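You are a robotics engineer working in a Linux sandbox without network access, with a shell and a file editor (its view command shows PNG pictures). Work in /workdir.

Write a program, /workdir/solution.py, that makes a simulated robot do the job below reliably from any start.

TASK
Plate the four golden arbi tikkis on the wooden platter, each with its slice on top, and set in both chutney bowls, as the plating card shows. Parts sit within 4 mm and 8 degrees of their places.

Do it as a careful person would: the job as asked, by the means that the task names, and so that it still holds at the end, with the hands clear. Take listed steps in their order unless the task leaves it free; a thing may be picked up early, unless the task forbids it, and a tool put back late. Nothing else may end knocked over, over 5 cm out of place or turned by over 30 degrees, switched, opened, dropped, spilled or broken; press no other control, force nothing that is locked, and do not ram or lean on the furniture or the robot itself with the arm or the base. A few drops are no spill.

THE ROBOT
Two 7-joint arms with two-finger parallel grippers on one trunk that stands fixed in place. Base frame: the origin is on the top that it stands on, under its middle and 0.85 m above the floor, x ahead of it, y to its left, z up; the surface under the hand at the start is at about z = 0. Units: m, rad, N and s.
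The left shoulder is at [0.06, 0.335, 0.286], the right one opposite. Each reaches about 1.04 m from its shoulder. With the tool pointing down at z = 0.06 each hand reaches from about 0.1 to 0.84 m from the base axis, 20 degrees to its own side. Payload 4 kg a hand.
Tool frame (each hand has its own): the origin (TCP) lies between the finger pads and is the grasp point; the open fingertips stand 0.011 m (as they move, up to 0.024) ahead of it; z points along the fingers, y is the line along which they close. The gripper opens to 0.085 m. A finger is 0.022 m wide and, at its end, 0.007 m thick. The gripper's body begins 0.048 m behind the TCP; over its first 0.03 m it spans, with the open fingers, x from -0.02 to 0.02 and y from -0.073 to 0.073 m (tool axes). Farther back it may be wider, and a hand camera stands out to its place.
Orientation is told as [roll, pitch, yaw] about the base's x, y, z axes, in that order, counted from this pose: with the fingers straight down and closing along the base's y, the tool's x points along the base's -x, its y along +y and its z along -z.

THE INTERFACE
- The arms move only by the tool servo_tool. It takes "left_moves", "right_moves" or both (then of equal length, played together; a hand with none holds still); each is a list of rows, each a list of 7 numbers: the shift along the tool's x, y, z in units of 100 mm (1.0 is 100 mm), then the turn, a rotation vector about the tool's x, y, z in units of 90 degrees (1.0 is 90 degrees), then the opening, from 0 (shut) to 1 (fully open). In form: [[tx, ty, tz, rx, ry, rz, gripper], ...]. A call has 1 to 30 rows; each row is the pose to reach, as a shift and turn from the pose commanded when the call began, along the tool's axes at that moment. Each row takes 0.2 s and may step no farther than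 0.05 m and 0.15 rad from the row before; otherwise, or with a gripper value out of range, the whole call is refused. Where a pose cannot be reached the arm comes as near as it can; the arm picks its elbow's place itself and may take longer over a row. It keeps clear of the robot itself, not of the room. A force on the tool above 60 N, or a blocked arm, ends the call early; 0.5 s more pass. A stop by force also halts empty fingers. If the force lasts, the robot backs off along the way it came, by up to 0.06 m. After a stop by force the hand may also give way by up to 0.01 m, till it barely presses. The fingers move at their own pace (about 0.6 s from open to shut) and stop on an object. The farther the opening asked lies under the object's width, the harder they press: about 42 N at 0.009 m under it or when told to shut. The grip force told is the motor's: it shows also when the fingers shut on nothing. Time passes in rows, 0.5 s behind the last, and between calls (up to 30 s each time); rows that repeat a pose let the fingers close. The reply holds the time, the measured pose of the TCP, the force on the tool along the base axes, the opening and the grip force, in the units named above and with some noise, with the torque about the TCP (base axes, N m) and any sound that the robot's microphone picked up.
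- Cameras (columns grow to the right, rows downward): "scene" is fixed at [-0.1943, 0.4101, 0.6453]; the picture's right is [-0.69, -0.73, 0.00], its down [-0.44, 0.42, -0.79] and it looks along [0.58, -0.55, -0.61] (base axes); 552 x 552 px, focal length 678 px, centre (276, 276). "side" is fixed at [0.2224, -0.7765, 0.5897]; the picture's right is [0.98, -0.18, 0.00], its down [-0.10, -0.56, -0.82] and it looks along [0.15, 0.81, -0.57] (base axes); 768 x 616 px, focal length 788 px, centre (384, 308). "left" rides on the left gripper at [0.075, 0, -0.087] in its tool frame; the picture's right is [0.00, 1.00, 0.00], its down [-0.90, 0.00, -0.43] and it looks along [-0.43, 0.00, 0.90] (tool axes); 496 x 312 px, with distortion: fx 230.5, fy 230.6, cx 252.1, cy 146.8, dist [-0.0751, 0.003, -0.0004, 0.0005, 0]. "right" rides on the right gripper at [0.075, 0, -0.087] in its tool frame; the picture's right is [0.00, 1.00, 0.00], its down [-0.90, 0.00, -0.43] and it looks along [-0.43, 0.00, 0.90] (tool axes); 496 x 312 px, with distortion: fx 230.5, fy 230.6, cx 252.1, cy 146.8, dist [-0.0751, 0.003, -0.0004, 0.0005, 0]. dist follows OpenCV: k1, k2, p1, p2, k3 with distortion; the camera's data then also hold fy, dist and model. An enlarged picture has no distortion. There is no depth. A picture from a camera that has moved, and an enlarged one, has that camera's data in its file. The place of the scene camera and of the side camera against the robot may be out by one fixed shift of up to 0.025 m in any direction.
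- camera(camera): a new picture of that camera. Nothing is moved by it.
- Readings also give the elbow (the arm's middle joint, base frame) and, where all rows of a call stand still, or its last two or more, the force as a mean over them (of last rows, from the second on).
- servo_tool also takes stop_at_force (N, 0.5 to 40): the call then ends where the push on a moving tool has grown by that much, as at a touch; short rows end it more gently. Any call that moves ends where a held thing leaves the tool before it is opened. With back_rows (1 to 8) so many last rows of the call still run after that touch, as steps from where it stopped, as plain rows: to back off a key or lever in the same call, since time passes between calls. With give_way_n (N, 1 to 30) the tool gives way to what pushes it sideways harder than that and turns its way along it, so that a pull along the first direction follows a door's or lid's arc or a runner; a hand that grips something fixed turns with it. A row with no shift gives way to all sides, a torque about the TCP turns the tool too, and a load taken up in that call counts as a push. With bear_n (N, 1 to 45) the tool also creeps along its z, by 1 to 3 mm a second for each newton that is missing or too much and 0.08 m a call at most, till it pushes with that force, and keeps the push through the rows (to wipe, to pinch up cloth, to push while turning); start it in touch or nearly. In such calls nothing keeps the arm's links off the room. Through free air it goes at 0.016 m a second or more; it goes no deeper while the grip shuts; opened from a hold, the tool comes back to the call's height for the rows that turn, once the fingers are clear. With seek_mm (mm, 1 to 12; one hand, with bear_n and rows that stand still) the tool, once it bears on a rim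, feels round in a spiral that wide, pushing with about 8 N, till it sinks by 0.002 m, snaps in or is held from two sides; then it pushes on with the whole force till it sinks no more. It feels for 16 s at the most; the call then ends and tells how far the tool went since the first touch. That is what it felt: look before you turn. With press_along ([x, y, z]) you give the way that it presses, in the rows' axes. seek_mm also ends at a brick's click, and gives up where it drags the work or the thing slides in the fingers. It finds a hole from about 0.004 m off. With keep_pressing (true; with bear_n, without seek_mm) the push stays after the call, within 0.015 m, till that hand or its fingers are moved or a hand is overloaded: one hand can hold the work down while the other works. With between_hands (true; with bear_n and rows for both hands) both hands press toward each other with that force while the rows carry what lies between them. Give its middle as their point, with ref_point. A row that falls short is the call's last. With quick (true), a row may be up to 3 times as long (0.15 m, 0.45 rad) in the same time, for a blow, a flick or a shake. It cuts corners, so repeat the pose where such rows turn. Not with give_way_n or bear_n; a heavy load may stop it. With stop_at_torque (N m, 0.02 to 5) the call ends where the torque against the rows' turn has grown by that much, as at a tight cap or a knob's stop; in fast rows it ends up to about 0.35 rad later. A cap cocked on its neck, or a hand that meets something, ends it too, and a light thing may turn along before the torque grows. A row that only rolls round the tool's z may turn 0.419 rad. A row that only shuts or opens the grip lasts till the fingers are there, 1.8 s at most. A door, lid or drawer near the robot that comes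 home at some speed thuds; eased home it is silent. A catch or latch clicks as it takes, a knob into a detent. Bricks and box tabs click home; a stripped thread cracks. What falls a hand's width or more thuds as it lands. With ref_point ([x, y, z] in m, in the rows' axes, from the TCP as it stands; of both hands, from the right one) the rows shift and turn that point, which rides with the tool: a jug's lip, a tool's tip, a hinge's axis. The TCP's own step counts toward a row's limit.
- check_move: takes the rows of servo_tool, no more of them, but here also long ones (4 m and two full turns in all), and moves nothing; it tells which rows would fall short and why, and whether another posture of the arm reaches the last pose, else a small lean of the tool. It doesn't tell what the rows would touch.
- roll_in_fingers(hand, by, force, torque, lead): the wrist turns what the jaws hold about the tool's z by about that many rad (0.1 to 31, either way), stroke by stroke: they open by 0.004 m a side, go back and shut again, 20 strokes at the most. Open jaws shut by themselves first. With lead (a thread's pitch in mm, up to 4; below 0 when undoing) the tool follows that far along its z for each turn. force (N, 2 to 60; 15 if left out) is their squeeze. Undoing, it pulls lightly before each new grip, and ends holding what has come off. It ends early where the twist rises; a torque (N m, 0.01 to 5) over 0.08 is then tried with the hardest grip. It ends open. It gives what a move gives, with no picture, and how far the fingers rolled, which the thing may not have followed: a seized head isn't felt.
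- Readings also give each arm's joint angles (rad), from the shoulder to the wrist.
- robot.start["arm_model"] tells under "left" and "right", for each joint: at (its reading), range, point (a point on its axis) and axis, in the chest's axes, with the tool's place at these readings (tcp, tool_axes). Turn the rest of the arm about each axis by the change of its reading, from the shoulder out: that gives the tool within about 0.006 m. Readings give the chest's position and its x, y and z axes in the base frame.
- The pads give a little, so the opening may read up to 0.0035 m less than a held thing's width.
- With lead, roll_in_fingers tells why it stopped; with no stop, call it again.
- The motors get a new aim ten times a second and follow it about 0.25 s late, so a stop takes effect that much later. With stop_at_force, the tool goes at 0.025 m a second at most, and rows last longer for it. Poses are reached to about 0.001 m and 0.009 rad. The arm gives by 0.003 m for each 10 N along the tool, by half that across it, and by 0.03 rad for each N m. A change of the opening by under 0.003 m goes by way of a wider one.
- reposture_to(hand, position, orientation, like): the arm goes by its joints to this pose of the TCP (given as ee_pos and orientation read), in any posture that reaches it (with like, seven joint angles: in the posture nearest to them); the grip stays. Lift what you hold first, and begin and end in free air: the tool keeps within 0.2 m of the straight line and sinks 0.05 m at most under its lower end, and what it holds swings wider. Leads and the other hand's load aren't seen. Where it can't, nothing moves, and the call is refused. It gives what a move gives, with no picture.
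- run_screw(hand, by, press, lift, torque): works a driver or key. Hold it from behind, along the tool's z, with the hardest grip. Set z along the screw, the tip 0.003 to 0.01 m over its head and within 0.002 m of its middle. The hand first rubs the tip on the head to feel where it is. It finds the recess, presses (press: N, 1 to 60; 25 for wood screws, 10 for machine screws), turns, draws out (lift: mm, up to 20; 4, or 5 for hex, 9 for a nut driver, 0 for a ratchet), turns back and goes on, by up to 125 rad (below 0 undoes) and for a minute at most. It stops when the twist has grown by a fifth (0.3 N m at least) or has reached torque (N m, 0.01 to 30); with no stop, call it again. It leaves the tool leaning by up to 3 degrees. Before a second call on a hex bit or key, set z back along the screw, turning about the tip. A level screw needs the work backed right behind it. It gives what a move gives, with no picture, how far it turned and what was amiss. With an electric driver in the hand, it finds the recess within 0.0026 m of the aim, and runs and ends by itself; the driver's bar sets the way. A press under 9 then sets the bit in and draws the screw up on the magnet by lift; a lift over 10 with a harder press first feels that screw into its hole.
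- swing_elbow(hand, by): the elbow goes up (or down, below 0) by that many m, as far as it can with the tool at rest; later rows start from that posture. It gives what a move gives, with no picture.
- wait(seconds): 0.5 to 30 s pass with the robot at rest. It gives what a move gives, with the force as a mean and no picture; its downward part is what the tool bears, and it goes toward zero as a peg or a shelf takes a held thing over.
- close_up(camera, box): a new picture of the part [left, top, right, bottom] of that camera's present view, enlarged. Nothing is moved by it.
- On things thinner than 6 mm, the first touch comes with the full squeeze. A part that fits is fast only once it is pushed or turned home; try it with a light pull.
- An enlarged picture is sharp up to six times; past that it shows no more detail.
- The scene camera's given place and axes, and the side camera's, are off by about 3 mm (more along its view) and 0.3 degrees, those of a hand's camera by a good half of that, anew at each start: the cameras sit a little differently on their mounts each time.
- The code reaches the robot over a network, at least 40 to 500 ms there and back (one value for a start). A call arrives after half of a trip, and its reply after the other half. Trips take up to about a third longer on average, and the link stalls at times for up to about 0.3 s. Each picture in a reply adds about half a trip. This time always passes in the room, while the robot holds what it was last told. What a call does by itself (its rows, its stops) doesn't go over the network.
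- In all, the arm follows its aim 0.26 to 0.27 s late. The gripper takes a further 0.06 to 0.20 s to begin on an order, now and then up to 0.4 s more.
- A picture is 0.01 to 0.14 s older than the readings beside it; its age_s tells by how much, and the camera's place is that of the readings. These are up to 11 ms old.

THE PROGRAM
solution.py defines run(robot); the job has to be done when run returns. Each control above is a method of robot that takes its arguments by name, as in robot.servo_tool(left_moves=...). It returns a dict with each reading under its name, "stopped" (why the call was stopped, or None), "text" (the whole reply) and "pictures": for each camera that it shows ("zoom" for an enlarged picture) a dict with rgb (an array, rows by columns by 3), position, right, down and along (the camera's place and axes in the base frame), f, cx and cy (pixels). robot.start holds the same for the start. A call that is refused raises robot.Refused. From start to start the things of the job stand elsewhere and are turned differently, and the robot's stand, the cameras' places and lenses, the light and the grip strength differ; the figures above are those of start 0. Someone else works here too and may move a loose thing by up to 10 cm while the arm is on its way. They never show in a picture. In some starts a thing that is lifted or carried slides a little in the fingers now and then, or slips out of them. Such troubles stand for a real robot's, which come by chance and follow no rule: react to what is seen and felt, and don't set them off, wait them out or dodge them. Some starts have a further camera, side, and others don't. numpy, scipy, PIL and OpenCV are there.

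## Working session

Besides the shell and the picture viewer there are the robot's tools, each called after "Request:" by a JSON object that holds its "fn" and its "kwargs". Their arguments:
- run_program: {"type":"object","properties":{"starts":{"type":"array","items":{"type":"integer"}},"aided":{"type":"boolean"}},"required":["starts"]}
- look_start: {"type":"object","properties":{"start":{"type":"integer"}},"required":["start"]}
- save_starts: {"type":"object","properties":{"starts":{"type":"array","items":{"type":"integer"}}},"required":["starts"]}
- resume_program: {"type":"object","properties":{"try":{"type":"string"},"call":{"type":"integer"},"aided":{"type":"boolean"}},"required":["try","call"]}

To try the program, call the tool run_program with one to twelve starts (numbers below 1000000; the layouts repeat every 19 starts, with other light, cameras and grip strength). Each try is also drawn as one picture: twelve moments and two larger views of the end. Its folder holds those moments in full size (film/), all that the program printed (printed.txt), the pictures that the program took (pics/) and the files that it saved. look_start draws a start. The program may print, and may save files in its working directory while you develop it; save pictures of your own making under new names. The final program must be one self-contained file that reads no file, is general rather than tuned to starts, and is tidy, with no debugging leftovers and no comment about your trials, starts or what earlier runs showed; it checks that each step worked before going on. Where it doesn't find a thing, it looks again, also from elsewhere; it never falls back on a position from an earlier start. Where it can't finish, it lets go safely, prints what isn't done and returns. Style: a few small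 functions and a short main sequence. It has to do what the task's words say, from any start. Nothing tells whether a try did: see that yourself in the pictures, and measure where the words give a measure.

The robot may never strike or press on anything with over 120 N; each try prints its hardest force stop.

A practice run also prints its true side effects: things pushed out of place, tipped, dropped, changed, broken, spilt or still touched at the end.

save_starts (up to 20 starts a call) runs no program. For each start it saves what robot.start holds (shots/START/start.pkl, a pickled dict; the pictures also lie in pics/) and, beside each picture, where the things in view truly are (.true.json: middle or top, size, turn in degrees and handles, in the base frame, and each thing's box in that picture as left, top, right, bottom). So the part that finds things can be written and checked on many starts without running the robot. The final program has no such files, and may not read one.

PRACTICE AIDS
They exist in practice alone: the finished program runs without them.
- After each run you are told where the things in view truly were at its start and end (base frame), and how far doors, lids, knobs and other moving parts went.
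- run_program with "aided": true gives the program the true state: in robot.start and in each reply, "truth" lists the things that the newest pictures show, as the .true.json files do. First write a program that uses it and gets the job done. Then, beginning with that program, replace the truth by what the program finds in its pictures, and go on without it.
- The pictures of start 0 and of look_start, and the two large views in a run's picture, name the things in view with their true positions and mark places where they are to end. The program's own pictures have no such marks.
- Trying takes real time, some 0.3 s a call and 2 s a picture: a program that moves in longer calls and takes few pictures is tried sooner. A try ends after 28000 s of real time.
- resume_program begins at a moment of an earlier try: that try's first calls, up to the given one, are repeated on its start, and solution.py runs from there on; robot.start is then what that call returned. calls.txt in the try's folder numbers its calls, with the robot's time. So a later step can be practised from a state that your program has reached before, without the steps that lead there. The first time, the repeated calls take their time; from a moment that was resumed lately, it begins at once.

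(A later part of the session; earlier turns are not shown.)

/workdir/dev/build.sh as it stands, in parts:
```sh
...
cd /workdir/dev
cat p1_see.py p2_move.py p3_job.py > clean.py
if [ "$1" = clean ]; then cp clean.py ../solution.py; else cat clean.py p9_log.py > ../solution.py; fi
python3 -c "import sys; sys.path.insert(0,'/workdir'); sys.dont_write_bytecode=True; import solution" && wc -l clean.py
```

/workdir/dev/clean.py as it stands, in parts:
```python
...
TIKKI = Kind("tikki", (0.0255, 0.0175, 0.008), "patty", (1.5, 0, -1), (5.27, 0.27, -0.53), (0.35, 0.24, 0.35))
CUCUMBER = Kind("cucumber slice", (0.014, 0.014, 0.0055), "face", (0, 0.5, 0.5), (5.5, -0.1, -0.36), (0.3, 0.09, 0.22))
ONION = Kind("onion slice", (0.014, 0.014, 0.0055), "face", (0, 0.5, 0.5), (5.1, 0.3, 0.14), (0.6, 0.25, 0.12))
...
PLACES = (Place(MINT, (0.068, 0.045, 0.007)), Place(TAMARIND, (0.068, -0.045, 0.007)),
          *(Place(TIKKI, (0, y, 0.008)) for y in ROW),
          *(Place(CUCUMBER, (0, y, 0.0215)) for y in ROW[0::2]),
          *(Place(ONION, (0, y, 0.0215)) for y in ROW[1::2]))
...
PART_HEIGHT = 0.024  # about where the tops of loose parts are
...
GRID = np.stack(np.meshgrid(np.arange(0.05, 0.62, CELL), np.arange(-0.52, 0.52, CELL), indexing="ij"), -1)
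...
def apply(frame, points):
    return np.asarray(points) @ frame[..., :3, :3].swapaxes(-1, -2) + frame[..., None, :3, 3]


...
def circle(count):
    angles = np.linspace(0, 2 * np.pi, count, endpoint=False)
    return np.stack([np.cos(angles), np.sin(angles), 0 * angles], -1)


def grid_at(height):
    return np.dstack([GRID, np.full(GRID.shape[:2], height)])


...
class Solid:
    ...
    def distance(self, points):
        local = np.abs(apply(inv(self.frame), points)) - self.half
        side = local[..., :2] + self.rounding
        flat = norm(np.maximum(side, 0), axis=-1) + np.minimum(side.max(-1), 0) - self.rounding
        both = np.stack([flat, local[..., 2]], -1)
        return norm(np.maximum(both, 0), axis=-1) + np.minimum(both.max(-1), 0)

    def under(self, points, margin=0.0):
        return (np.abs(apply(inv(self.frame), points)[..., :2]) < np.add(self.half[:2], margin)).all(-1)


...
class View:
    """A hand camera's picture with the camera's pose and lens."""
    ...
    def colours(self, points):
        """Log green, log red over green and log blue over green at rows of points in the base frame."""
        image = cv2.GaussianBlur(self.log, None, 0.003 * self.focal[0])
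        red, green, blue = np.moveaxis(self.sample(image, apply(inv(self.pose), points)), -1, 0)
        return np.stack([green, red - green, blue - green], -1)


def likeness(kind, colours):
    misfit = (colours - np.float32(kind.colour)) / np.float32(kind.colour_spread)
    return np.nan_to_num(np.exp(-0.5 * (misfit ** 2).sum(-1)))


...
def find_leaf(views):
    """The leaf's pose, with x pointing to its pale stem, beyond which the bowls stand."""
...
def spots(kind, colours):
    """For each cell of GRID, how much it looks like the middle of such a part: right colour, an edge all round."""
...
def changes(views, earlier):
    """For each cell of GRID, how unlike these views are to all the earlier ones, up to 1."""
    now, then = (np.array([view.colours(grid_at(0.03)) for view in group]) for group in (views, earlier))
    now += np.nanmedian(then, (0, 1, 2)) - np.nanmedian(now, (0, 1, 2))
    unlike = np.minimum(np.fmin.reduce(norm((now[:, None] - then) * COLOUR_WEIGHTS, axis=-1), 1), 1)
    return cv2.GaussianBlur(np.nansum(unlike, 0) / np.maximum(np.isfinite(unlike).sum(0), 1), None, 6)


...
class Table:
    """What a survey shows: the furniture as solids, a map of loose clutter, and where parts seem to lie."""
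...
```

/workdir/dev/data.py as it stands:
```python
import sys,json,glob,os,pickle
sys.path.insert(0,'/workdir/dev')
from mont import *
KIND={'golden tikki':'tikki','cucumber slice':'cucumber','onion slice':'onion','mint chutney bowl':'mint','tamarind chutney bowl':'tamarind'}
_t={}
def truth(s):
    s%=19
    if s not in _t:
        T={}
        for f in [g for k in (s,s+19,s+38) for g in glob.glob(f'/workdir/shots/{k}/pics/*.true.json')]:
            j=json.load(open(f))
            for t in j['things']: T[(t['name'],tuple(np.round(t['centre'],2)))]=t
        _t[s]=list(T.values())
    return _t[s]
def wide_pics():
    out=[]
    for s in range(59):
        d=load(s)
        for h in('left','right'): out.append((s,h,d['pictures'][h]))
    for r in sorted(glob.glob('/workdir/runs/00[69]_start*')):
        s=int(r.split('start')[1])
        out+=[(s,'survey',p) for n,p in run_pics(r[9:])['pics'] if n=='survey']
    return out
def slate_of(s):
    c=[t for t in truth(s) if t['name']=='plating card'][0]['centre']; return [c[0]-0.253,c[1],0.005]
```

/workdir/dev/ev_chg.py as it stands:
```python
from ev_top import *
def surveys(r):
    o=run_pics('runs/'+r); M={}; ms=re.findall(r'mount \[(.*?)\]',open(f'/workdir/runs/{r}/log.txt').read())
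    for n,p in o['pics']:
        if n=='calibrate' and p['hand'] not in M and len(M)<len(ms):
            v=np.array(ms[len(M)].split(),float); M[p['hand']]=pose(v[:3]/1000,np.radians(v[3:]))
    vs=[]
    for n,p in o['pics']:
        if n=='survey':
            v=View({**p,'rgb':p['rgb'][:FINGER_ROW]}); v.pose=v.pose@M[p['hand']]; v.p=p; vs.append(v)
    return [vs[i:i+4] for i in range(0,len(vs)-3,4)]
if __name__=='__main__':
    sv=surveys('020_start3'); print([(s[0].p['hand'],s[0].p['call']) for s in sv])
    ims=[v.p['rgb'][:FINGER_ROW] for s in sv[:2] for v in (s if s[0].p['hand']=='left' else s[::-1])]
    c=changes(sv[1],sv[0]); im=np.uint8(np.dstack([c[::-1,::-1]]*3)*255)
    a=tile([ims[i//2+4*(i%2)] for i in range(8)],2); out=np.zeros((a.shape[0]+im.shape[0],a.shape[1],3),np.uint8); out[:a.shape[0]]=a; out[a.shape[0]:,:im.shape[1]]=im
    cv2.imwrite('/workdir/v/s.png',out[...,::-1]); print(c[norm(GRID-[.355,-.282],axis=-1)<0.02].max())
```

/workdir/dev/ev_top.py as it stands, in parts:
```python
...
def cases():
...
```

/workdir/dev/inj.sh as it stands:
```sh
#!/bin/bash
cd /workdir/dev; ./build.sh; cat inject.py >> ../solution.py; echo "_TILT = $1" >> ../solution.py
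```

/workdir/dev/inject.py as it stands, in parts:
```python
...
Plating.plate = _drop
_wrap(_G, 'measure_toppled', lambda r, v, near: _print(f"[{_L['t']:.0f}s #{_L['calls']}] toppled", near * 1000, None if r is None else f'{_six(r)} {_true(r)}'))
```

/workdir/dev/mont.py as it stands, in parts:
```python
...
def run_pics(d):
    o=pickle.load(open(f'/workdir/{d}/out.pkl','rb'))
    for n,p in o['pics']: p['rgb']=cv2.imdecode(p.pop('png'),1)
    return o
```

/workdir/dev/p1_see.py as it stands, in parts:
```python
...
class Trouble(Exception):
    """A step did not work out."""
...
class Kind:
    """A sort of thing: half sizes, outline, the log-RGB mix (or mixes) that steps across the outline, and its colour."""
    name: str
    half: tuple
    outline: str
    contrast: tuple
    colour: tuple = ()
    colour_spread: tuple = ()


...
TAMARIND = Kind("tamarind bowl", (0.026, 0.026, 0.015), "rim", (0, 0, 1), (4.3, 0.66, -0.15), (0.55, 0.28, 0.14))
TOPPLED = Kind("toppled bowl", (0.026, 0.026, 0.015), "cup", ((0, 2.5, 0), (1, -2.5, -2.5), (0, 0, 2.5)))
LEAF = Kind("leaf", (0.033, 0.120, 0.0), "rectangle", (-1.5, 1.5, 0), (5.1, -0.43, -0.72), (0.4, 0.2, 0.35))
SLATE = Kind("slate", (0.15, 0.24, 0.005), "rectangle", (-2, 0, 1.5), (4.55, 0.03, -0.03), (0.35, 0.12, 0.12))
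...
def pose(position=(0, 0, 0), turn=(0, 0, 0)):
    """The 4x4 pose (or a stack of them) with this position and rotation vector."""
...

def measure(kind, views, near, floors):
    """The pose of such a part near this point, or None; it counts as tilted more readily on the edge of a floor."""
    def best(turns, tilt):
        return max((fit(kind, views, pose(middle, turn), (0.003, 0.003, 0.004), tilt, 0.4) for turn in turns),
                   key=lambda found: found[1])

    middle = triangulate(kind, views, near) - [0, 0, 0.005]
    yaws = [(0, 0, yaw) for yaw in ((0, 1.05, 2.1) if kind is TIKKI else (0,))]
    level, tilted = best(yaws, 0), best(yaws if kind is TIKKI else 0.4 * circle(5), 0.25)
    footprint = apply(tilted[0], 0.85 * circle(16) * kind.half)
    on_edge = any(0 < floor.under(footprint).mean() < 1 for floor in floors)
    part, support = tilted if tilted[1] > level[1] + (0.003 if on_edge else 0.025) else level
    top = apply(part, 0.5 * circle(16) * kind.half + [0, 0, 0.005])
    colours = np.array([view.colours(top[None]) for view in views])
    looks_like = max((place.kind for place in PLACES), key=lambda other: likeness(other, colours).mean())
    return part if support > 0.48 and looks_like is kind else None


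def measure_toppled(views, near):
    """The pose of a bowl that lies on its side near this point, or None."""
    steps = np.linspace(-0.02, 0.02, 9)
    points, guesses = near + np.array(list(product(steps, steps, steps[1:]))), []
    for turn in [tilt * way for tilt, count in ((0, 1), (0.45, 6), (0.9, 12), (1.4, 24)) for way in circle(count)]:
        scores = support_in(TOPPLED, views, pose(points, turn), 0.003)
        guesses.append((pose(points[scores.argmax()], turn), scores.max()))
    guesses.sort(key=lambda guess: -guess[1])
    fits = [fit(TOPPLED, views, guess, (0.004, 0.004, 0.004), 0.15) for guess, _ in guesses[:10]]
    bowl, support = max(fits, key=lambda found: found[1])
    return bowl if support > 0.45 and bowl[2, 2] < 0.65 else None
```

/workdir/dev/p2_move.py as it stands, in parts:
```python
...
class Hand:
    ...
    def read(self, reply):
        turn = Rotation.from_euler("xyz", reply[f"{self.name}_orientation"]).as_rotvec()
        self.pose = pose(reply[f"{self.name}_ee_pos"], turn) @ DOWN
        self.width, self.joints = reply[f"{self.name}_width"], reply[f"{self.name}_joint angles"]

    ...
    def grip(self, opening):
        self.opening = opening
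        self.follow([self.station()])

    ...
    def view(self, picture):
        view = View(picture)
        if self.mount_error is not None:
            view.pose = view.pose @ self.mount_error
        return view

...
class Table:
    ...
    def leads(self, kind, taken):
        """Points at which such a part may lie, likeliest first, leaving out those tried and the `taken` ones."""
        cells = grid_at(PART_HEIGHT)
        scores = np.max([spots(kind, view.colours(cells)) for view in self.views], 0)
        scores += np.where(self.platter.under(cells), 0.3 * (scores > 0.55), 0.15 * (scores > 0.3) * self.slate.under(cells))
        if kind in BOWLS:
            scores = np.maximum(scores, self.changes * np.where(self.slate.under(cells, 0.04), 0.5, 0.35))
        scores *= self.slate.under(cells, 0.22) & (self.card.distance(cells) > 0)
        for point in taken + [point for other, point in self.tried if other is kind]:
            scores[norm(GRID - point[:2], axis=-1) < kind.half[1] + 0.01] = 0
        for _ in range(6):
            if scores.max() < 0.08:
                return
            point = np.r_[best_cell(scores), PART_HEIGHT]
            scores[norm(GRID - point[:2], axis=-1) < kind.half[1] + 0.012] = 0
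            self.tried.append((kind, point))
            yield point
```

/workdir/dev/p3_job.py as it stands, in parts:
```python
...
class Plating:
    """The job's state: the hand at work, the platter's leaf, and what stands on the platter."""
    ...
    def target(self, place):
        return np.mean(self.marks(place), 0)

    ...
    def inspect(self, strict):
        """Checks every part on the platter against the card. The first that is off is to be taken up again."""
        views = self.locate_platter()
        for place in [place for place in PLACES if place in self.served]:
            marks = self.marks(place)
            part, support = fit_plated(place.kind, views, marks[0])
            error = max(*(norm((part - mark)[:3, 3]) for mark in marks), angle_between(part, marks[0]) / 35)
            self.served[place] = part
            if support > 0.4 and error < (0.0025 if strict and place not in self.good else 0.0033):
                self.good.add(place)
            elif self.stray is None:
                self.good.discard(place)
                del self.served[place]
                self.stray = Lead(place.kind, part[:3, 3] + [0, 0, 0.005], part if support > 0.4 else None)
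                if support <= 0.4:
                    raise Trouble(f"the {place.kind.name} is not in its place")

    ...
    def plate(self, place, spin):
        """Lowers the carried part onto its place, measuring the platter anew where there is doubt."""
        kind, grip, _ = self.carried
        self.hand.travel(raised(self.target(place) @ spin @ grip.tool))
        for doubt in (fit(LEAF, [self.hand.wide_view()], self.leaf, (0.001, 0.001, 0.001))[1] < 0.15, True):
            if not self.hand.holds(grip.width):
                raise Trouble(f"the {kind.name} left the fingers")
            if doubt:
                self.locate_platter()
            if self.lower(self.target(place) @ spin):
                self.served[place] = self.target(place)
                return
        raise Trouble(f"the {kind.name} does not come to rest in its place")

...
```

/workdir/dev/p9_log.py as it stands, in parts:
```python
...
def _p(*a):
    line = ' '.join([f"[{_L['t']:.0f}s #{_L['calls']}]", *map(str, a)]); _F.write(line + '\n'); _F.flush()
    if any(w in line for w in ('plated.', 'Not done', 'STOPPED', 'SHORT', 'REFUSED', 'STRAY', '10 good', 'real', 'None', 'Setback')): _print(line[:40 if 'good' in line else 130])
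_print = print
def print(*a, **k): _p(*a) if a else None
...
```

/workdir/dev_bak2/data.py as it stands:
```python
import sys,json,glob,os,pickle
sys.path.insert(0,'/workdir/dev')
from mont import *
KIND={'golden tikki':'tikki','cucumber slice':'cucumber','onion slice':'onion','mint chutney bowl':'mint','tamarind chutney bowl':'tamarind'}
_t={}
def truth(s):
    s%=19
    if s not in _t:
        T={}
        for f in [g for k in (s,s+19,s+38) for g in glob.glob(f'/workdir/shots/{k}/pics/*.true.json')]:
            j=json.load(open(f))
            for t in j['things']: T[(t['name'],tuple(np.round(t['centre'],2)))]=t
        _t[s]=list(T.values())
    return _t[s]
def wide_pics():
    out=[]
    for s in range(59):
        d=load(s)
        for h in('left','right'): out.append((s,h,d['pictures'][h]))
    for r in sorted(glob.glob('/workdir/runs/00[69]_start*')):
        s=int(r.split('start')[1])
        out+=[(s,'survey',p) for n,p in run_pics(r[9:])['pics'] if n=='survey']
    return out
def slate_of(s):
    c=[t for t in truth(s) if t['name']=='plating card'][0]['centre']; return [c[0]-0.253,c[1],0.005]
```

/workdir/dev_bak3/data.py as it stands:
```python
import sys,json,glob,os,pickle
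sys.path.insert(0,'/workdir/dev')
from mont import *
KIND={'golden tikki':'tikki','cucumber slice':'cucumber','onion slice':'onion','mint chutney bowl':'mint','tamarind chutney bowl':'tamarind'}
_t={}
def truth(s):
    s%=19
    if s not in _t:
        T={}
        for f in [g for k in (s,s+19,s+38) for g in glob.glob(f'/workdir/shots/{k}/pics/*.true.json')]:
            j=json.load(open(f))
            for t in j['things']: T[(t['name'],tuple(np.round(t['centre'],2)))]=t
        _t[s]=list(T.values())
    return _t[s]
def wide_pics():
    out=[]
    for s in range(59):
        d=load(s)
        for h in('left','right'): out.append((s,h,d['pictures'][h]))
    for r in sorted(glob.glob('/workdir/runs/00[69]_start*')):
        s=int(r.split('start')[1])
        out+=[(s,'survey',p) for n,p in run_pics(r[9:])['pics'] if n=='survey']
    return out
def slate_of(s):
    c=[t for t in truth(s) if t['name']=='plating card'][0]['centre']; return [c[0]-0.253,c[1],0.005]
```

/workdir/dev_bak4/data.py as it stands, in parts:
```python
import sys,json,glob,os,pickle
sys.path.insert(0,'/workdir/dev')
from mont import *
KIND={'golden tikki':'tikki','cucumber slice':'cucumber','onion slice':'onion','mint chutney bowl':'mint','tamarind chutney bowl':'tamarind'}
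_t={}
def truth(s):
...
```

Request:
{"fn": "run_program", "kwargs": {"starts": [6,11,12,16], "aided": true}}

```text
start 6: the program ran to its end; ended at 1609 s after 1041 calls; force stops 0; side effects: none; picture: runs/022_start6/film.png
truly, at the start (base frame, m): wooden platter middle [0.27, -0.015, 0.019], turned -90.0 degrees; golden tikki middle [0.42, 0.067, 0.022], turned -6.0 degrees; golden tikki middle [0.32, -0.201, 0.018], turned 69.0 degrees; golden tikki middle [0.42, -0.131, 0.022], turned 3.0 degrees; golden tikki middle [0.42, -0.197, 0.022], turned -8.0 degrees; cucumber slice middle [0.217, 0.152, 0.016], turned 91.0 degrees; onion slice middle [0.35, 0.17, 0.016], turned -90.0 degrees; cucumber slice middle [0.256, 0.207, 0.016], turned 2.0 degrees; onion slice middle [0.43, 0.16, 0.016], turned 102.0 degrees; mint chutney bowl middle [0.231, -0.282, 0.015], turned -67.0 degrees; tamarind chutney bowl middle [0.23, -0.205, 0.025], turned -90.0 degrees; plating card middle [0.583, -0.015, 0.133], turned -90.0 degrees; small black clay pot middle [0.51, -0.373, 0.042], turned -122.0 degrees; coriander powder cup middle [0.357, 0.296, 0.018], turned -90.0 degrees; curled dried red chilli middle [0.443, -0.314, 0.007], turned -90.0 degrees; smallest raw taro slice middle [0.536, -0.299, 0.004], turned -90.0 degrees
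truly, at the end (base frame, m): wooden platter middle [0.27, -0.015, 0.019], turned -90.0 degrees; golden tikki middle [0.238, 0.072, 0.036], turned 1.0 degrees; golden tikki middle [0.236, -0.104, 0.036], turned 0.0 degrees; golden tikki middle [0.238, 0.015, 0.036], turned 0.0 degrees; golden tikki middle [0.237, -0.045, 0.036], turned 0.0 degrees; cucumber slice middle [0.238, 0.073, 0.05], turned 73.0 degrees; onion slice middle [0.238, 0.016, 0.05], turned 109.0 degrees; cucumber slice middle [0.239, -0.045, 0.05], turned -56.0 degrees; onion slice middle [0.237, -0.104, 0.05], turned 101.0 degrees; mint chutney bowl middle [0.306, 0.029, 0.035], turned -67.0 degrees; tamarind chutney bowl middle [0.306, -0.06, 0.035], turned -77.0 degrees; wooden tikki presser middle [0.28, -0.535, 0.058], turned -90.0 degrees; small black clay pot middle [0.51, -0.373, 0.042], turned -122.0 degrees; steel spice spoon middle [0.497, -0.553, 0.006], turned -89.0 degrees; boiled oval cream arbi middle [0.354, -0.674, 0.04]; dry mango powder cup middle [0.356, 0.369, 0.018], turned -90.0 degrees
truly, parts that move: hob's higher key slides from 0 (shut) to 2 (open) mm: -0 at the start, -0 to -0 on the way, -0 at the end; hob's lower key slides from 0 (shut) to 2 (open) mm: -0 at the start, -0 to -0 on the way, -0 at the end
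dropped mint bowl [ 0.3 -0.2] tilt 1.15
[87s #47] Setback: the mint bowl left the fingers.
[138s #75] Setback: the fingers did not get hold of the mint bowl.
dropped tikki [0.3 0. ] tilt 0.42
[288s #176] Setback: the tikki left the fingers.
[320s #196] measure tikki [ 420. -204.   24.] None
[367s #228] Setback: the tikki does not come to rest in its place.
[449s #282] Setback: the tikki does not come to rest in its place.
dropped tikki [ 0.3 -0.2] tilt 0.23
[616s #390] Setback: the tikki left the fingers.
dropped cucumber slice [0.2 0.1] tilt 0.44
[797s #508] Setback: the cucumber slice left the fingers.
[892s #561] measure cucumber slice [218.  94.  24.] None
[898s #566] measure cucumber slice [ 260. -132.   24.] None
[910s #573] measure cucumber slice [260.  94.  24.] None
[916s #578] measure cucumber slice [260.  68.  24.] None
[922s #583] measure cucumber slice [260.  10.  24.] None
dropped cucumber slice [0.2 0. ] tilt 0.46
[955s #605] Setback: the cucumber slice left the fingers.
[978s #620] Setback: the cucumber slice is not in its place.
[1001s #635] inspect 6 good; min[ 0.8 -0
[1008s #640] measure cucumber slice [228.6 -45.9  42.7] None
[1054s #676] measure cucumber slice [238.  -8.  24.] None
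[1067s #685] Setback: the fingers did not get hold of the cucumber slice.
[1133s #734] Setback: the cucumber slice does not come to rest in its place.
[1218s #792] Setback: the cucumber slice does not come to rest in its place.
[1298s #850] Setback: the cucumber slice does not come to rest in its place.
dropped onion slice [0.3 0.1] tilt 0.5
[1413s #926] Setback: the onion slice left the fingers.
dropped onion slice [0.4 0.1] tilt 0.35
[1522s #994] Setback: the onion slice left the fingers.
[1597s #1040] inspect 10 good; min[ 0.7 
[1609s #1041] All parts are plated.
[1609s #1041] real 1836 cpu 346
TRUE min 1.6 tam 1.3 tik 2.0/y1 tik 1.4/y0 tik 0.6/y0 tik 0.9/y0 cuc 1.5 cuc 2.4 oni 2.0/t180 oni 0.8

start 11: the program ran to its end; ended at 1410 s after 887 calls; force stops 0; side effects: none; picture: runs/022_start11/film.png
truly, at the start (base frame, m): wooden platter middle [0.27, 0.035, 0.019], turned -90.0 degrees; golden tikki middle [0.354, 0.227, 0.018], turned -20.0 degrees; golden tikki middle [0.42, 0.051, 0.022], turned 7.0 degrees; golden tikki middle [0.42, -0.081, 0.022], turned 3.0 degrees; golden tikki middle [0.235, -0.137, 0.018], turned -131.0 degrees; cucumber slice middle [0.468, 0.303, 0.006], turned 152.0 degrees; onion slice middle [0.231, 0.237, 0.016], turned -105.0 degrees; cucumber slice middle [0.209, 0.193, 0.016], turned -89.0 degrees; onion slice middle [0.43, 0.229, 0.016], turned -162.0 degrees; mint chutney bowl middle [0.328, -0.138, 0.025], turned -57.0 degrees; tamarind chutney bowl middle [0.255, -0.234, 0.015], turned 114.0 degrees; plating card middle [0.583, 0.035, 0.133], turned -90.0 degrees; burnt tikki middle [0.42, -0.015, 0.022], turned -2.0 degrees; coriander powder cup middle [0.357, 0.346, 0.018], turned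 -90.0 degrees; draining tray middle [0.42, -0.015, 0.014], turned -90.0 degrees; dry mango powder cup middle [0.356, 0.419, 0.018], turned -90.0 degrees
truly, at the end (base frame, m): wooden platter middle [0.27, 0.035, 0.019], turned -90.0 degrees; golden tikki middle [0.236, 0.006, 0.036], turned 0.0 degrees; golden tikki middle [0.236, 0.124, 0.036], turned -2.0 degrees; golden tikki middle [0.241, 0.054, 0.036], turned 4.0 degrees; golden tikki middle [0.239, -0.053, 0.036], turned -179.0 degrees; cucumber slice middle [0.236, 0.003, 0.05], turned 87.0 degrees; onion slice middle [0.228, 0.085, 0.034], turned 78.0 degrees; cucumber slice middle [0.238, 0.125, 0.05], turned 123.0 degrees; onion slice middle [0.422, 0.217, 0.016], turned -168.0 degrees; mint chutney bowl middle [0.306, 0.079, 0.035], turned -44.0 degrees; tamarind chutney bowl middle [0.305, -0.009, 0.035], turned 129.0 degrees; hob's higher key middle [0.4, 0.575, 0.058], slid to -0.0 (shut 0.0, open 0.002); hob's lower key middle [0.4, 0.625, 0.058], slid to -0.0 (shut 0.0, open 0.002); boiled oval cream arbi middle [0.354, -0.624, 0.04]; wooden tikki presser middle [0.28, -0.485, 0.058], turned -90.0 degrees; dry mango powder cup middle [0.356, 0.419, 0.018], turned -90.0 degrees
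truly, parts that move: hob's higher key slides from 0 (shut) to 2 (open) mm: -0 at the start, -0 to -0 on the way, -0 at the end; hob's lower key slides from 0 (shut) to 2 (open) mm: -0 at the start, -0 to -0 on the way, -0 at the end
dropped mint bowl [ 0.3 -0.1] tilt 1.16
[99s #53] Setback: the mint bowl left the fingers.
dropped tikki [ 0.2 -0.1] tilt 0.35
[250s #152] Setback: the tikki left the fingers.
[322s #198] inspect 2 good; min[ 0.2 -1.
dropped tikki [0.4 0.2] tilt 0.2
[445s #282] Setback: the tikki left the fingers.
dropped cucumber slice [0.2 0.1] tilt 0.33
[638s #403] Setback: the cucumber slice left the fingers.
[713s #450] inspect 6 good; min[ 0.3 -1.
dropped cucumber slice [0.2 0.1] tilt 0.14
[792s #503] Setback: the cucumber slice left the fingers.
dropped onion slice [0.2 0.1] tilt 0.4
[905s #572] Setback: the onion slice left the fingers.
[988s #623] Setback: the onion slice does not come to rest in its place.
[1076s #680] Setback: the onion slice does not come to rest in its place.
[1114s #703] inspect 7 good; min[ 0.2 -1
[1139s #716] Setback: the fingers did not get hold of the tikki.
[1215s #764] Setback: the tikki does not come to rest in its place.
[1305s #820] Setback: the tikki does not come to rest in its place.
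[1392s #876] Setback: the tikki does not come to rest in its place.
[1410s #887] Not done: tikki, onion slice, onion slice.
[1410s #887] real 1756 cpu 272
TRUE min 1.6 tam 1.0 tik 0.9/y-2 tik 46.1/y-2 tik 0.9/y0 tik 2.4/y1 cuc 2.0/t180 cuc 2.6 oni 27.1/t180 oni 139.6/t180

start 12: the program ran to its end; ended at 2583 s after 1016 calls; force stops 0; side effects: none; picture: runs/022_start12/film.png
truly, at the start (base frame, m): wooden platter middle [0.27, -0.065, 0.019], turned -90.0 degrees; golden tikki middle [0.42, 0.017, 0.022], turned -6.0 degrees; golden tikki middle [0.42, -0.049, 0.022], turned 7.0 degrees; golden tikki middle [0.425, -0.23, 0.022], turned -80.0 degrees; golden tikki middle [0.23, -0.326, 0.008], turned 24.0 degrees; cucumber slice middle [0.212, 0.156, 0.016], turned -141.0 degrees; onion slice middle [0.216, 0.097, 0.016], turned -65.0 degrees; cucumber slice middle [0.301, 0.123, 0.016], turned 172.0 degrees; onion slice middle [0.404, 0.094, 0.016], turned 46.0 degrees; mint chutney bowl middle [0.32, -0.255, 0.025], turned -90.0 degrees; tamarind chutney bowl middle [0.23, -0.255, 0.025], turned -90.0 degrees; plating card middle [0.583, -0.065, 0.133], turned -90.0 degrees; long dried red chilli middle [0.339, -0.365, 0.005], turned -90.0 degrees; curled dried red chilli middle [0.443, -0.364, 0.007], turned -90.0 degrees; burnt tikki middle [0.42, -0.115, 0.022], turned -2.0 degrees; small black clay pot middle [0.51, -0.423, 0.042], turned -122.0 degrees
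truly, at the end (base frame, m): wooden platter middle [0.27, -0.065, 0.019], turned -90.0 degrees; golden tikki middle [0.299, -0.022, 0.055], turned 7.0 degrees; golden tikki middle [0.42, -0.049, 0.022], turned 7.0 degrees; golden tikki middle [0.425, -0.23, 0.022], turned -80.0 degrees; golden tikki middle [0.242, -0.327, 0.008], turned 30.0 degrees; cucumber slice middle [0.212, 0.156, 0.016], turned -141.0 degrees; onion slice middle [0.216, 0.097, 0.016], turned -65.0 degrees; cucumber slice middle [0.301, 0.123, 0.016], turned 172.0 degrees; onion slice middle [0.404, 0.094, 0.016], turned 46.0 degrees; mint chutney bowl middle [0.306, -0.02, 0.035], turned -131.0 degrees; tamarind chutney bowl middle [0.306, -0.11, 0.035], turned -75.0 degrees; small black clay pot middle [0.51, -0.423, 0.042], turned -122.0 degrees; wooden tikki presser middle [0.28, -0.585, 0.058], turned -90.0 degrees; steel spice spoon middle [0.489, -0.61, 0.006], turned -94.0 degrees; long dried red chilli middle [0.339, -0.365, 0.005], turned -90.0 degrees; curled dried red chilli middle [0.443, -0.364, 0.007], turned -90.0 degrees
truly, parts that move: hob's higher key slides from 0 (shut) to 2 (open) mm: -0 at the start, -0 to -0 on the way, -0 at the end; hob's lower key slides from 0 (shut) to 2 (open) mm: -0 at the start, -0 to -0 on the way, -0 at the end
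.] None
[2055s #822] measure mint bowl [ 450. -344.   24.] None
[2066s #830] toppled [ 450. -344.   30.] None
[2095s #838] measure mint bowl [ 228. -304.   24.] None
[2102s #843] toppled [ 228. -304.   30.] [ 235.5 -328.8    1.6   57.1    9.2  -17.4] | true golden ti err [ 1.5 -2.8 -6.4] yaw 26.0 tilt 0
[2102s #844]   plan left grip [-12.    0.   18.1   0.  -63.    0. ] cost 0.0 total 6.86 place None pick [267.8  -5.4   3.3] put [2
[2127s #852] STOPPED stopped in row 1 (left hand): the held thing left the tool; the commanded pose is now the measured one
[2127s #852] Setback: the fingers did not get hold of the toppled bowl.
[2164s #873] measure mint bowl [ 320. -254.   24.] None
[2175s #879] toppled [ 320. -254.   30.] None
[2200s #885] measure mint bowl [ 228. -258.   24.] None
[2206s #890] toppled [ 228. -258.   30.] None
[2223s #895] measure mint bowl [290. -20.  24.] None
[2234s #900] toppled [290. -20.  30.] None
[2259s #905] measure mint bowl [ 230. -220.   24.] None
[2270s #910] toppled [ 230. -220.   30.] None
[2287s #915] measure mint bowl [412.  18.  24.] None
[2297s #920] toppled [412.  18.  30.] None
[2315s #925] measure mint bowl [ 222. -312.   24.] None
[2327s #931] toppled [ 222. -312.   30.] [ 242.  -327.3    1.9   60.9   10.2  -18.2] | true golden ti err [ 3.  -2.3 -6.1] yaw 33.0 tilt 0
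[2366s #940] measure mint bowl [ 222. -312.   24.] None
[2378s #948] toppled [ 222. -312.   30.] [ 236.2 -319.1   13.1  -99.4  -27.5  -21.8] | true golden ti err [-2.8  5.9  5.1] yaw 33.0 tilt 0
[2435s #964] measure mint bowl [ 320. -256.   24.] None
[2446s #970] toppled [ 320. -256.   30.] None
[2476s #977] measure mint bowl [ 230. -262.   24.] None
[2483s #982] toppled [ 230. -262.   30.] None
[2501s #987] measure mint bowl [286. -16.  24.] None
[2511s #992] toppled [286. -16.  30.] None
[2529s #997] measure mint bowl [ 222. -302.   24.] None
[2542s #1003] toppled [ 222. -302.   30.] [ 242.1 -327.8    2.6   59.6    0.     0. ] | true golden ti err [ 3.1 -2.8 -5.4] yaw 33.0 tilt 0
[2542s #1004]   plan left grip [-12.    0.   18.1 -94.1  -0.  153.5] cost 0.0 total 2.36 place None pick [90.  -3.4  0. ] put [105
[2572s #1012] Setback: the fingers did not get hold of the toppled bowl.
[2583s #1016] Not done: mint bowl, tikki, tikki, tikki, tikki, cucumber slice, cucumber slice, onion slice, onion slice.
[2583s #1016] real 3153 cpu 1197
TRUE min 1.3 tam 1.3 tik 79.5/y7/t16 tik 66.5/y7/t16 tik 97.5/y7/t16 tik 146.7/y7/t16 cuc 123.1 cuc 229.3 oni 138.2 oni 253.6

start 16: the program ran to its end; ended at 1319 s after 730 calls; force stops 0; side effects: none; picture: runs/022_start16/film.png
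truly, at the start (base frame, m): wooden platter middle [0.27, -0.015, 0.019], turned -90.0 degrees; golden tikki middle [0.42, 0.067, 0.022], turned -6.0 degrees; golden tikki middle [0.42, 0.001, 0.022], turned 7.0 degrees; golden tikki middle [0.42, -0.131, 0.022], turned 3.0 degrees; golden tikki middle [0.42, -0.197, 0.022], turned -8.0 degrees; cucumber slice middle [0.191, 0.153, 0.016], turned 160.0 degrees; onion slice middle [0.383, 0.171, 0.016], turned -65.0 degrees; cucumber slice middle [0.276, 0.179, 0.016], turned -72.0 degrees; onion slice middle [0.448, 0.233, 0.012], turned 65.0 degrees; mint chutney bowl middle [0.32, -0.205, 0.025], turned -90.0 degrees; tamarind chutney bowl middle [0.231, -0.234, 0.025], turned -44.0 degrees; plating card middle [0.583, -0.015, 0.133], turned -90.0 degrees; coriander powder cup middle [0.357, 0.296, 0.018], turned -90.0 degrees; burnt tikki middle [0.42, -0.065, 0.022], turned -2.0 degrees; draining tray middle [0.42, -0.065, 0.014], turned -90.0 degrees; dry mango powder cup middle [0.356, 0.37, 0.018], turned -90.0 degrees
truly, at the end (base frame, m): wooden platter middle [0.27, -0.015, 0.019], turned -90.0 degrees; golden tikki middle [0.237, 0.074, 0.036], turned 0.0 degrees; golden tikki middle [0.236, -0.104, 0.036], turned 3.0 degrees; golden tikki middle [0.237, 0.015, 0.036], turned 0.0 degrees; golden tikki middle [0.237, -0.043, 0.036], turned 0.0 degrees; cucumber slice middle [0.024, -0.068, 0.014], turned 21.0 degrees; onion slice middle [0.383, 0.171, 0.016], turned -65.0 degrees; cucumber slice middle [0.274, 0.006, 0.042], turned -147.0 degrees; onion slice middle [0.448, 0.233, 0.012], turned 65.0 degrees; mint chutney bowl middle [0.305, 0.03, 0.035], turned -68.0 degrees; tamarind chutney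 bowl middle [0.306, -0.06, 0.035], turned -29.0 degrees; wooden tikki presser middle [0.28, -0.535, 0.058], turned -90.0 degrees; steel spice spoon middle [0.487, -0.529, 0.006], turned -91.0 degrees; small black clay pot middle [0.51, -0.373, 0.042], turned -122.0 degrees; boiled oval cream arbi middle [0.354, -0.674, 0.04]; dry mango powder cup middle [0.356, 0.37, 0.018], turned -90.0 degrees
truly, parts that move: hob's higher key slides from 0 (shut) to 2 (open) mm: -0 at the start, -0 to -0 on the way, -0 at the end; hob's lower key slides from 0 (shut) to 2 (open) mm: -0 at the start, -0 to -0 on the way, -0 at the end
dropped mint bowl [ 0.3 -0. ] tilt 1.1
[99s #47] Setback: the mint bowl left the fingers.
dropped tikki [ 0.4 -0.2] tilt 0.47
[277s #149] Setback: the tikki left the fingers.
dropped tikki [0.3 0.1] tilt 0.36
[446s #248] Setback: the tikki left the fingers.
[572s #325] inspect 5 good; min[-0.2 -0.
dropped cucumber slice [ 0.2 -0. ] tilt 0.03
[658s #378] Setback: the cucumber slice left the fingers.
[793s #452] measure cucumber slice [ 258. -128.   24.] None
[807s #458] measure cucumber slice [ 214. -126.   24.] None
[814s #463] measure cucumber slice [442. -40.  24.] None
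[822s #468] measure cucumber slice [390. -42.  24.] None
[829s #473] measure cucumber slice [386. -74.  24.] None
[841s #479] measure cucumber slice [ 478. -464.   24.] None
dropped cucumber slice [ 0.2 -0. ] tilt 0.11
[893s #509] Setback: the cucumber slice left the fingers.
[919s #524] Setback: the cucumber slice is not in its place.
[948s #539] inspect 6 good; min[-0.5 -0.
[957s #544] measure cucumber slice [228.1 -41.4  48.6] None
[964s #549] measure cucumber slice [ 260. -128.   24.] None
[982s #559] Setback: no cucumber slice was found within reach.
[1024s #579] measure cucumber slice [ 260. -130.   24.] None
[1052s #594] measure cucumber slice [ 260. -128.   24.] None
[1064s #601] measure cucumber slice [ 480. -460.   24.] None
[1064s #601] Setback: no cucumber slice was found within reach.
[1100s #621] measure cucumber slice [ 260. -128.   24.] None
[1111s #628] measure cucumber slice [386. -68.  24.] None
[1126s #634] measure cucumber slice [ 214. -128.   24.] None
[1138s #640] measure cucumber slice [ 438. -222.   24.] None
[1163s #653] measure cucumber slice [ 260. -128.   24.] None
[1163s #653] Setback: no cucumber slice was found within reach.
[1206s #675] measure cucumber slice [ 260. -128.   24.] None
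[1236s #690] measure cucumber slice [ 260. -128.   24.] None
[1248s #697] measure cucumber slice [388. -76.  24.] None
[1248s #697] Setback: no cucumber slice was found within reach.
[1288s #717] measure cucumber slice [ 260. -128.   24.] None
[1304s #727] Setback: no cucumber slice was found within reach.
[1319s #730] Not done: cucumber slice, cucumber slice, onion slice, onion slice.
[1319s #730] real 1453 cpu 304
TRUE min 0.3 tam 1.3 tik 0.6/y0 tik 0.6/y0 tik 1.5/y0 tik 0.9/y3/t180 cuc 77.5/t90 cuc 63.2/t90 oni 216.8 oni 312.9
```

```bash
cd /workdir/dev && cat > ev_drop.py <<'EOF'
from ev_chg import *
from data import truth
NAME={TIKKI:'golden',CUCUMBER:'cucum',ONION:'onion'}
for r in sys.argv[1:]:
    s=int(r.split('start')[1]); sv=surveys(r); T0=Table(sv[0],find_leaf(sv[0]),None); leaf=find_leaf(sv[0]); cells=grid_at(PART_HEIGHT); seen=[]
    for views in sv[1:]:
        tr={(t['name'],tuple(t['centre'])):t for v in views for t in v.p['truth']}.values(); todo=[]
        for k,nm in NAME.items():
            for t in tr:
                c=np.array(t['centre'])
                if nm not in t['name'] or any(nm in o['name'] and norm(c-o['centre'])<0.015 for o in truth(s)): continue
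                if any(p.kind is k and norm(apply(leaf,[p.at])[0]-c)<0.005 for p in PLACES) or any(norm(c-x)<0.004 for x in seen): continue
                seen.append(c); todo.append((k,t,c))
        if not todo: continue
        ch=changes(views,sv[0])
        for k,t,c in todo:
            sc=np.max([spots(k,v.colours(cells)) for v in views],0); m=norm(GRID-c[:2],axis=-1)<0.02; i=np.unravel_index((sc*m).argmax(),sc.shape)
            o=sc.copy()
            for u in tr:
                if NAME[k] in u['name'] or (k is not TIKKI and 'slice' in u['name']): o[norm(GRID-u['centre'][:2],axis=-1)<0.026]=0
            o*=T0.slate.under(cells,0.22)&(T0.card.distance(cells)>0)
            print(r[4:],views[0].p['call'],k.name[:3],c*1000,'tilt',t['tilt'],'plat',int(T0.platter.under(c[None])[0]),'score %.2f change %.2f | false %.2f, changed false %.2f'%(sc[i],ch[i],o.max(),(o*(ch>0.35)).max()),flush=True)
EOF
export MALLOC_TRIM_THRESHOLD_=1000000000 MALLOC_MMAP_THRESHOLD_=1000000000; python3 ev_drop.py 022_start6 022_start12 > /tmp/a.txt & python3 ev_drop.py 022_start11 022_start16; wait; cat /tmp/a.txt; grep -n "left the fingers" -B1 /workdir/runs/022_start12/log.txt | cut -c1-150 | head
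```

```text
start11 156 tik [235. -83.  36.] tilt 0 plat 1 score 0.68 change 0.84 | false 0.51, changed false 0.42
start11 407 cuc [161.  76.   6.] tilt 0 plat 0 score 0.74 change 0.59 | false 0.10, changed false 0.08
start11 507 cuc [208.  94.  34.] tilt 180 plat 1 score 0.89 change 0.85 | false 0.20, changed false 0.20
start11 576 oni [230.  88.  42.] tilt 128 plat 1 score 0.50 change 0.95 | false 0.11, changed false 0.05
start11 720 tik [239.  53.  36.] tilt 0 plat 1 score 0.63 change 0.94 | false 0.53, changed false 0.50
start11 720 oni [229.  83.  34.] tilt 180 plat 1 score 0.89 change 0.90 | false 0.14, changed false 0.14
start16 252 tik [245. 127.  24.] tilt 151 plat 0 score 0.36 change 0.86 | false 0.44, changed false 0.44
start16 382 cuc [246.  -9.  42.] tilt 90 plat 1 score 0.08 change 0.86 | false 0.09, changed false 0.09
start16 513 cuc [ 24. -68.  14.] tilt 90 plat 0 score 0.00 change 0.12 | false 0.08, changed false 0.08
start16 513 cuc [274.   6.  42.] tilt 90 plat 1 score 0.05 change 0.75 | false 0.08, changed false 0.08
start6 180 tik [247.   4.  36.] tilt 0 plat 1 score 0.52 change 0.85 | false 0.30, changed false 0.21
start6 394 tik [ 296. -171.   18.] tilt 0 plat 0 score 0.72 change 0.89 | false 0.34, changed false 0.27
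start6 514 cuc [224.  95.  42.] tilt 49 plat 1 score 0.37 change 0.82 | false 0.16, changed false 0.16
start6 609 cuc [241.   7.  50.] tilt 0 plat 1 score 0.64 change 0.83 | false 0.19, changed false 0.19
start6 930 oni [312. 137.  16.] tilt 180 plat 0 score 0.85 change 0.62 | false 0.22, changed false 0.10
start6 998 oni [409. 131.  16.] tilt 0 plat 0 score 0.55 change 0.62 | false 0.25, changed false 0.25
start12 152 tik [299. -22.  55.] tilt 16 plat 1 score 0.62 change 0.77 | false 0.48, changed false 0.42
14-[90s #49]   plate fit [-0.1 -1.1  0.4  0.   0.  -0. ] 0.16
15:[90s #49] Setback: the mint bowl left the fingers.
--
46-[237s #148]   plate fit [ 0.1 -0.3 -0.4  0.   0.   0. ] 0.49
47:[237s #148] Setback: the tikki left the fingers.
```

```bash
cd /workdir/dev && cat > ev_grey.py <<'EOF'
from ev_chg import *
np.set_printoptions(precision=2)
def col(views,c): 
    x=np.array([v.colours((np.array(c)+0.007*circle(16)+[0,0,0.005])[None]) for v in views]); return x
for r,c,first,cur,looks,t,lay in cases():
    if t['tilt']>60: x=col(looks,t['centre']); print(r[4:],c,np.nanmean(x,(0,1,2)),'tikki-like %.2f'%likeness(TIKKI,x).mean(), 'max %.2f'%max(likeness(p.kind,x).mean() for p in PLACES))
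for r,call,c in (('020_start6',85,(.292,-.169,.033)),('020_start3',187,(.355,-.2825,.033)),('020_start8',182,(.255,-.222,.032)),('022_start12',843,(.2355,-.3288,.0016)),('022_start12',948,(.236,-.319,.013))):
    P=[p for n,p in run_pics('runs/'+r)['pics'] if p['call']<=call][-4:]; x=col([View(p) for p in P],c); print(r[4:],call,np.nanmean(x,(0,1,2)),'tikki-like %.2f'%likeness(TIKKI,x).mean(), 'max %.2f'%max(likeness(p.kind,x).mean() for p in PLACES))
EOF
export MALLOC_TRIM_THRESHOLD_=1000000000 MALLOC_MMAP_THRESHOLD_=1000000000; python3 ev_grey.py
```

```text
start3 59 [ 4.79  0.12 -0.18] tikki-like 0.20 max 0.20
start3 87 [ 5.02  0.05 -0.28] tikki-like 0.30 max 0.30
start3 117 [ 4.84  0.04 -0.34] tikki-like 0.27 max 0.27
start3 143 [ 4.92  0.04 -0.32] tikki-like 0.25 max 0.25
start12 59 [ 4.9   0.03 -0.19] tikki-like 0.18 max 0.18
start12 86 [ 4.79  0.05 -0.17] tikki-like 0.13 max 0.13
start12 113 [ 4.71  0.08 -0.14] tikki-like 0.11 max 0.11
start12 142 [ 4.73  0.07 -0.15] tikki-like 0.12 max 0.12
start12 170 [ 4.88  0.03 -0.2 ] tikki-like 0.20 max 0.20
start13 60 [ 5.23  0.04 -0.09] tikki-like 0.20 max 0.20
start13 90 [ 4.6   0.08 -0.14] tikki-like 0.07 max 0.10
start13 118 [ 4.66  0.07 -0.14] tikki-like 0.09 max 0.09
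start13 146 [ 4.75  0.09 -0.17] tikki-like 0.16 max 0.16
start6 85 [ 4.46  0.02 -0.2 ] tikki-like 0.04 max 0.09
start3 187 [ 4.95  0.03 -0.21] tikki-like 0.24 max 0.24
start8 182 [ 4.59  0.19 -0.17] tikki-like 0.11 max 0.12
start12 843 [ 5.05  0.38 -0.73] tikki-like 0.60 max 0.60
start12 948 [ 4.91  0.4  -0.85] tikki-like 0.40 max 0.40
```

```bash
cd /workdir/dev && python3 - <<'EOF'
def sub(f, a, b):
    s=open(f).read(); assert s.count(a)==1,(f,a,s.count(a)); open(f,'w').write(s.replace(a,b))
f='p1_see.py'
sub(f,'''TOPPLED = Kind("toppled bowl", (0.026, 0.026, 0.015), "cup", ((0, 2.5, 0), (1, -2.5, -2.5), (0, 0, 2.5)))
''','''TOPPLED = Kind("toppled bowl", (0.026, 0.026, 0.015), "cup", ((0, 2.5, 0), (1, -2.5, -2.5), (0, 0, 2.5)),
               (4.8, 0.07, -0.2), (0.5, 0.16, 0.22))
''')
sub(f,'''    colour: tuple = ()
    colour_spread: tuple = ()
''','''    colour: tuple
    colour_spread: tuple
''')
sub(f,'''def measure(kind, views''','''def has_colour(kind, views, part):
    """Whether the middle of the part at this pose looks at least as much like this kind as like any on the card."""
    middle = apply(part, 0.5 * circle(16) * kind.half + [0, 0, 0.005 * (kind is not TOPPLED)])
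    colours = np.array([view.colours(middle[None]) for view in views])
    return likeness(kind, colours).mean() >= max(likeness(place.kind, colours).mean() for place in PLACES)


def measure(kind, views''')
sub(f,'''    top = apply(part, 0.5 * circle(16) * kind.half + [0, 0, 0.005])
    colours = np.array([view.colours(top[None]) for view in views])
    looks_like = max((place.kind for place in PLACES), key=lambda other: likeness(other, colours).mean())
    return part if support > 0.48 and looks_like is kind else None
''','''    return part if support > 0.48 and has_colour(kind, views, part) else None
''')
sub(f,'''    return bowl if support > 0.45 and bowl[2, 2] < 0.65 else None''','''    lies_on_side = bowl[2, 2] < 0.65 and bowl[2, 3] > 0.018
    return bowl if support > 0.45 and lies_on_side and has_colour(TOPPLED, views, bowl) else None''')
sub(f,'[0, 0, 0.005 * (kind is not TOPPLED)]','[0, 0, 0.005]')
f='p2_move.py'
sub(f,'''        scores += np.where(self.platter.under(cells), 0.3 * (scores > 0.55), 0.15 * (scores > 0.3) * self.slate.under(cells))
''','''        likely = 0.15 * (self.slate.under(cells) & ~self.platter.under(cells)) + 0.45 * (self.changes > 0.55)
        scores += likely * (scores > 0.32)
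''')
sub(f,'''        """Points at which such a part may lie, likeliest first, leaving out those tried and the `taken` ones."""''','''        """Points at which such a part may lie, newly fallen ones first, leaving out those tried and the `taken` ones."""''')
f='p3_job.py'
sub(f,'''        raise Trouble(f"the {kind.name} does not come to rest''','''        self.hand.shunned.append(self.target(place) @ spin @ grip.tool)
        raise Trouble(f"the {kind.name} does not come to rest''')
s=open('inject.py').read()
s+='''
_serve = Plating.serve
def _serve_bowls(s, places):
    if TIKKI not in _TILT and places[0].kind is TIKKI: raise KeyboardInterrupt
    return _serve(s, places)
Plating.serve = _serve_bowls
_run_all = _run
def _run(robot):
    try: _run_all(robot)
    except KeyboardInterrupt: _print('bowls done')
'''
open('inject.py','w').write(s)
s=open('p9_log.py').read()
s=s.replace("'real', 'None', 'Setback'","'real', 'Setback'"); open('p9_log.py','w').write(s)
s=open('inject.py').read()
s=s.replace("""lambda r, v, near: _print(f"[{_L['t']:.0f}s #{_L['calls']}] toppled",""","""lambda r, v, near: (_p if r is None else _print)(f"[{_L['t']:.0f}s #{_L['calls']}] toppled","""); open('inject.py','w').write(s)
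EOF
./inj.sh "{MINT: (1.1, 1.35), TAMARIND: (1.0, 1.3)}"; cat > ev_grey2.py <<'EOF'
from ev_chg import *
for r,c,first,cur,looks,t,lay in cases():
    if t['tilt']>60: print(int(has_colour(TOPPLED,looks,pose(t['centre']-lay[:3,3])@lay)),end=' ')
for r,call,c,rv in (('020_start6',85,(.292,-.169,.033),(-21,74,18)),('020_start3',187,(.355,-.2825,.033),(81,-9,10)),('020_start8',182,(.255,-.222,.032),(82,1,1)),('022_start12',843,(.2355,-.3288,.0016),(57,9,-17)),('022_start12',948,(.236,-.319,.013),(-99,-27,-22))):
    P=[p for n,p in run_pics('runs/'+r)['pics'] if p['call']<=call][-4:]; print(r[4:],call,has_colour(TOPPLED,[View(p) for p in P],pose(c,np.radians(rv))))
EOF
export MALLOC_TRIM_THRESHOLD_=1000000000 MALLOC_MMAP_THRESHOLD_=1000000000; python3 ev_grey2.py; sed -n '/^\[87s/,/^\[138s/p' /workdir/runs/022_start6/log.txt | cut -c1-200
```

```text
902 clean.py
1 1 1 1 1 1 1 1 1 1 1 1 1 start6 85 True
start3 187 True
start8 182 True
start12 843 False
start12 948 False
[87s #47]   plate fit [-0.1  0.4  0.   0.   0.  -0. ] 0.34
[87s #47] Setback: the mint bowl left the fingers.
[106s #58] survey left leaf [238.  -15.2  28.    0.    0.   -0. ] slate [330.8 -15.3] tray [419.7 -65.3]
[119s #63] inspect 0 good;  
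[125s #68] measure mint bowl [ 272. -182.   24.] [ 273.2 -179.4   24.8    0.     0.     0. ] | true mint chut err [ 0.2  0.6 -0.2] yaw -82.0 tilt 0
[125s #69]   plan left grip [ 2.9  0.  22.6  0.  14.9  0. ] cost 0.17 total 0.94 place 0.045 pick [-30.    7.4  12.9] put [-0.   0.  14.9]
[132s #71]   pick fit [0.1 0.3 0.  0.  0.  0. ] 0.76
[138s #75]   creep touch [ 2.7 -1.8  8.4] F [1.4 0.2 0.5]
```

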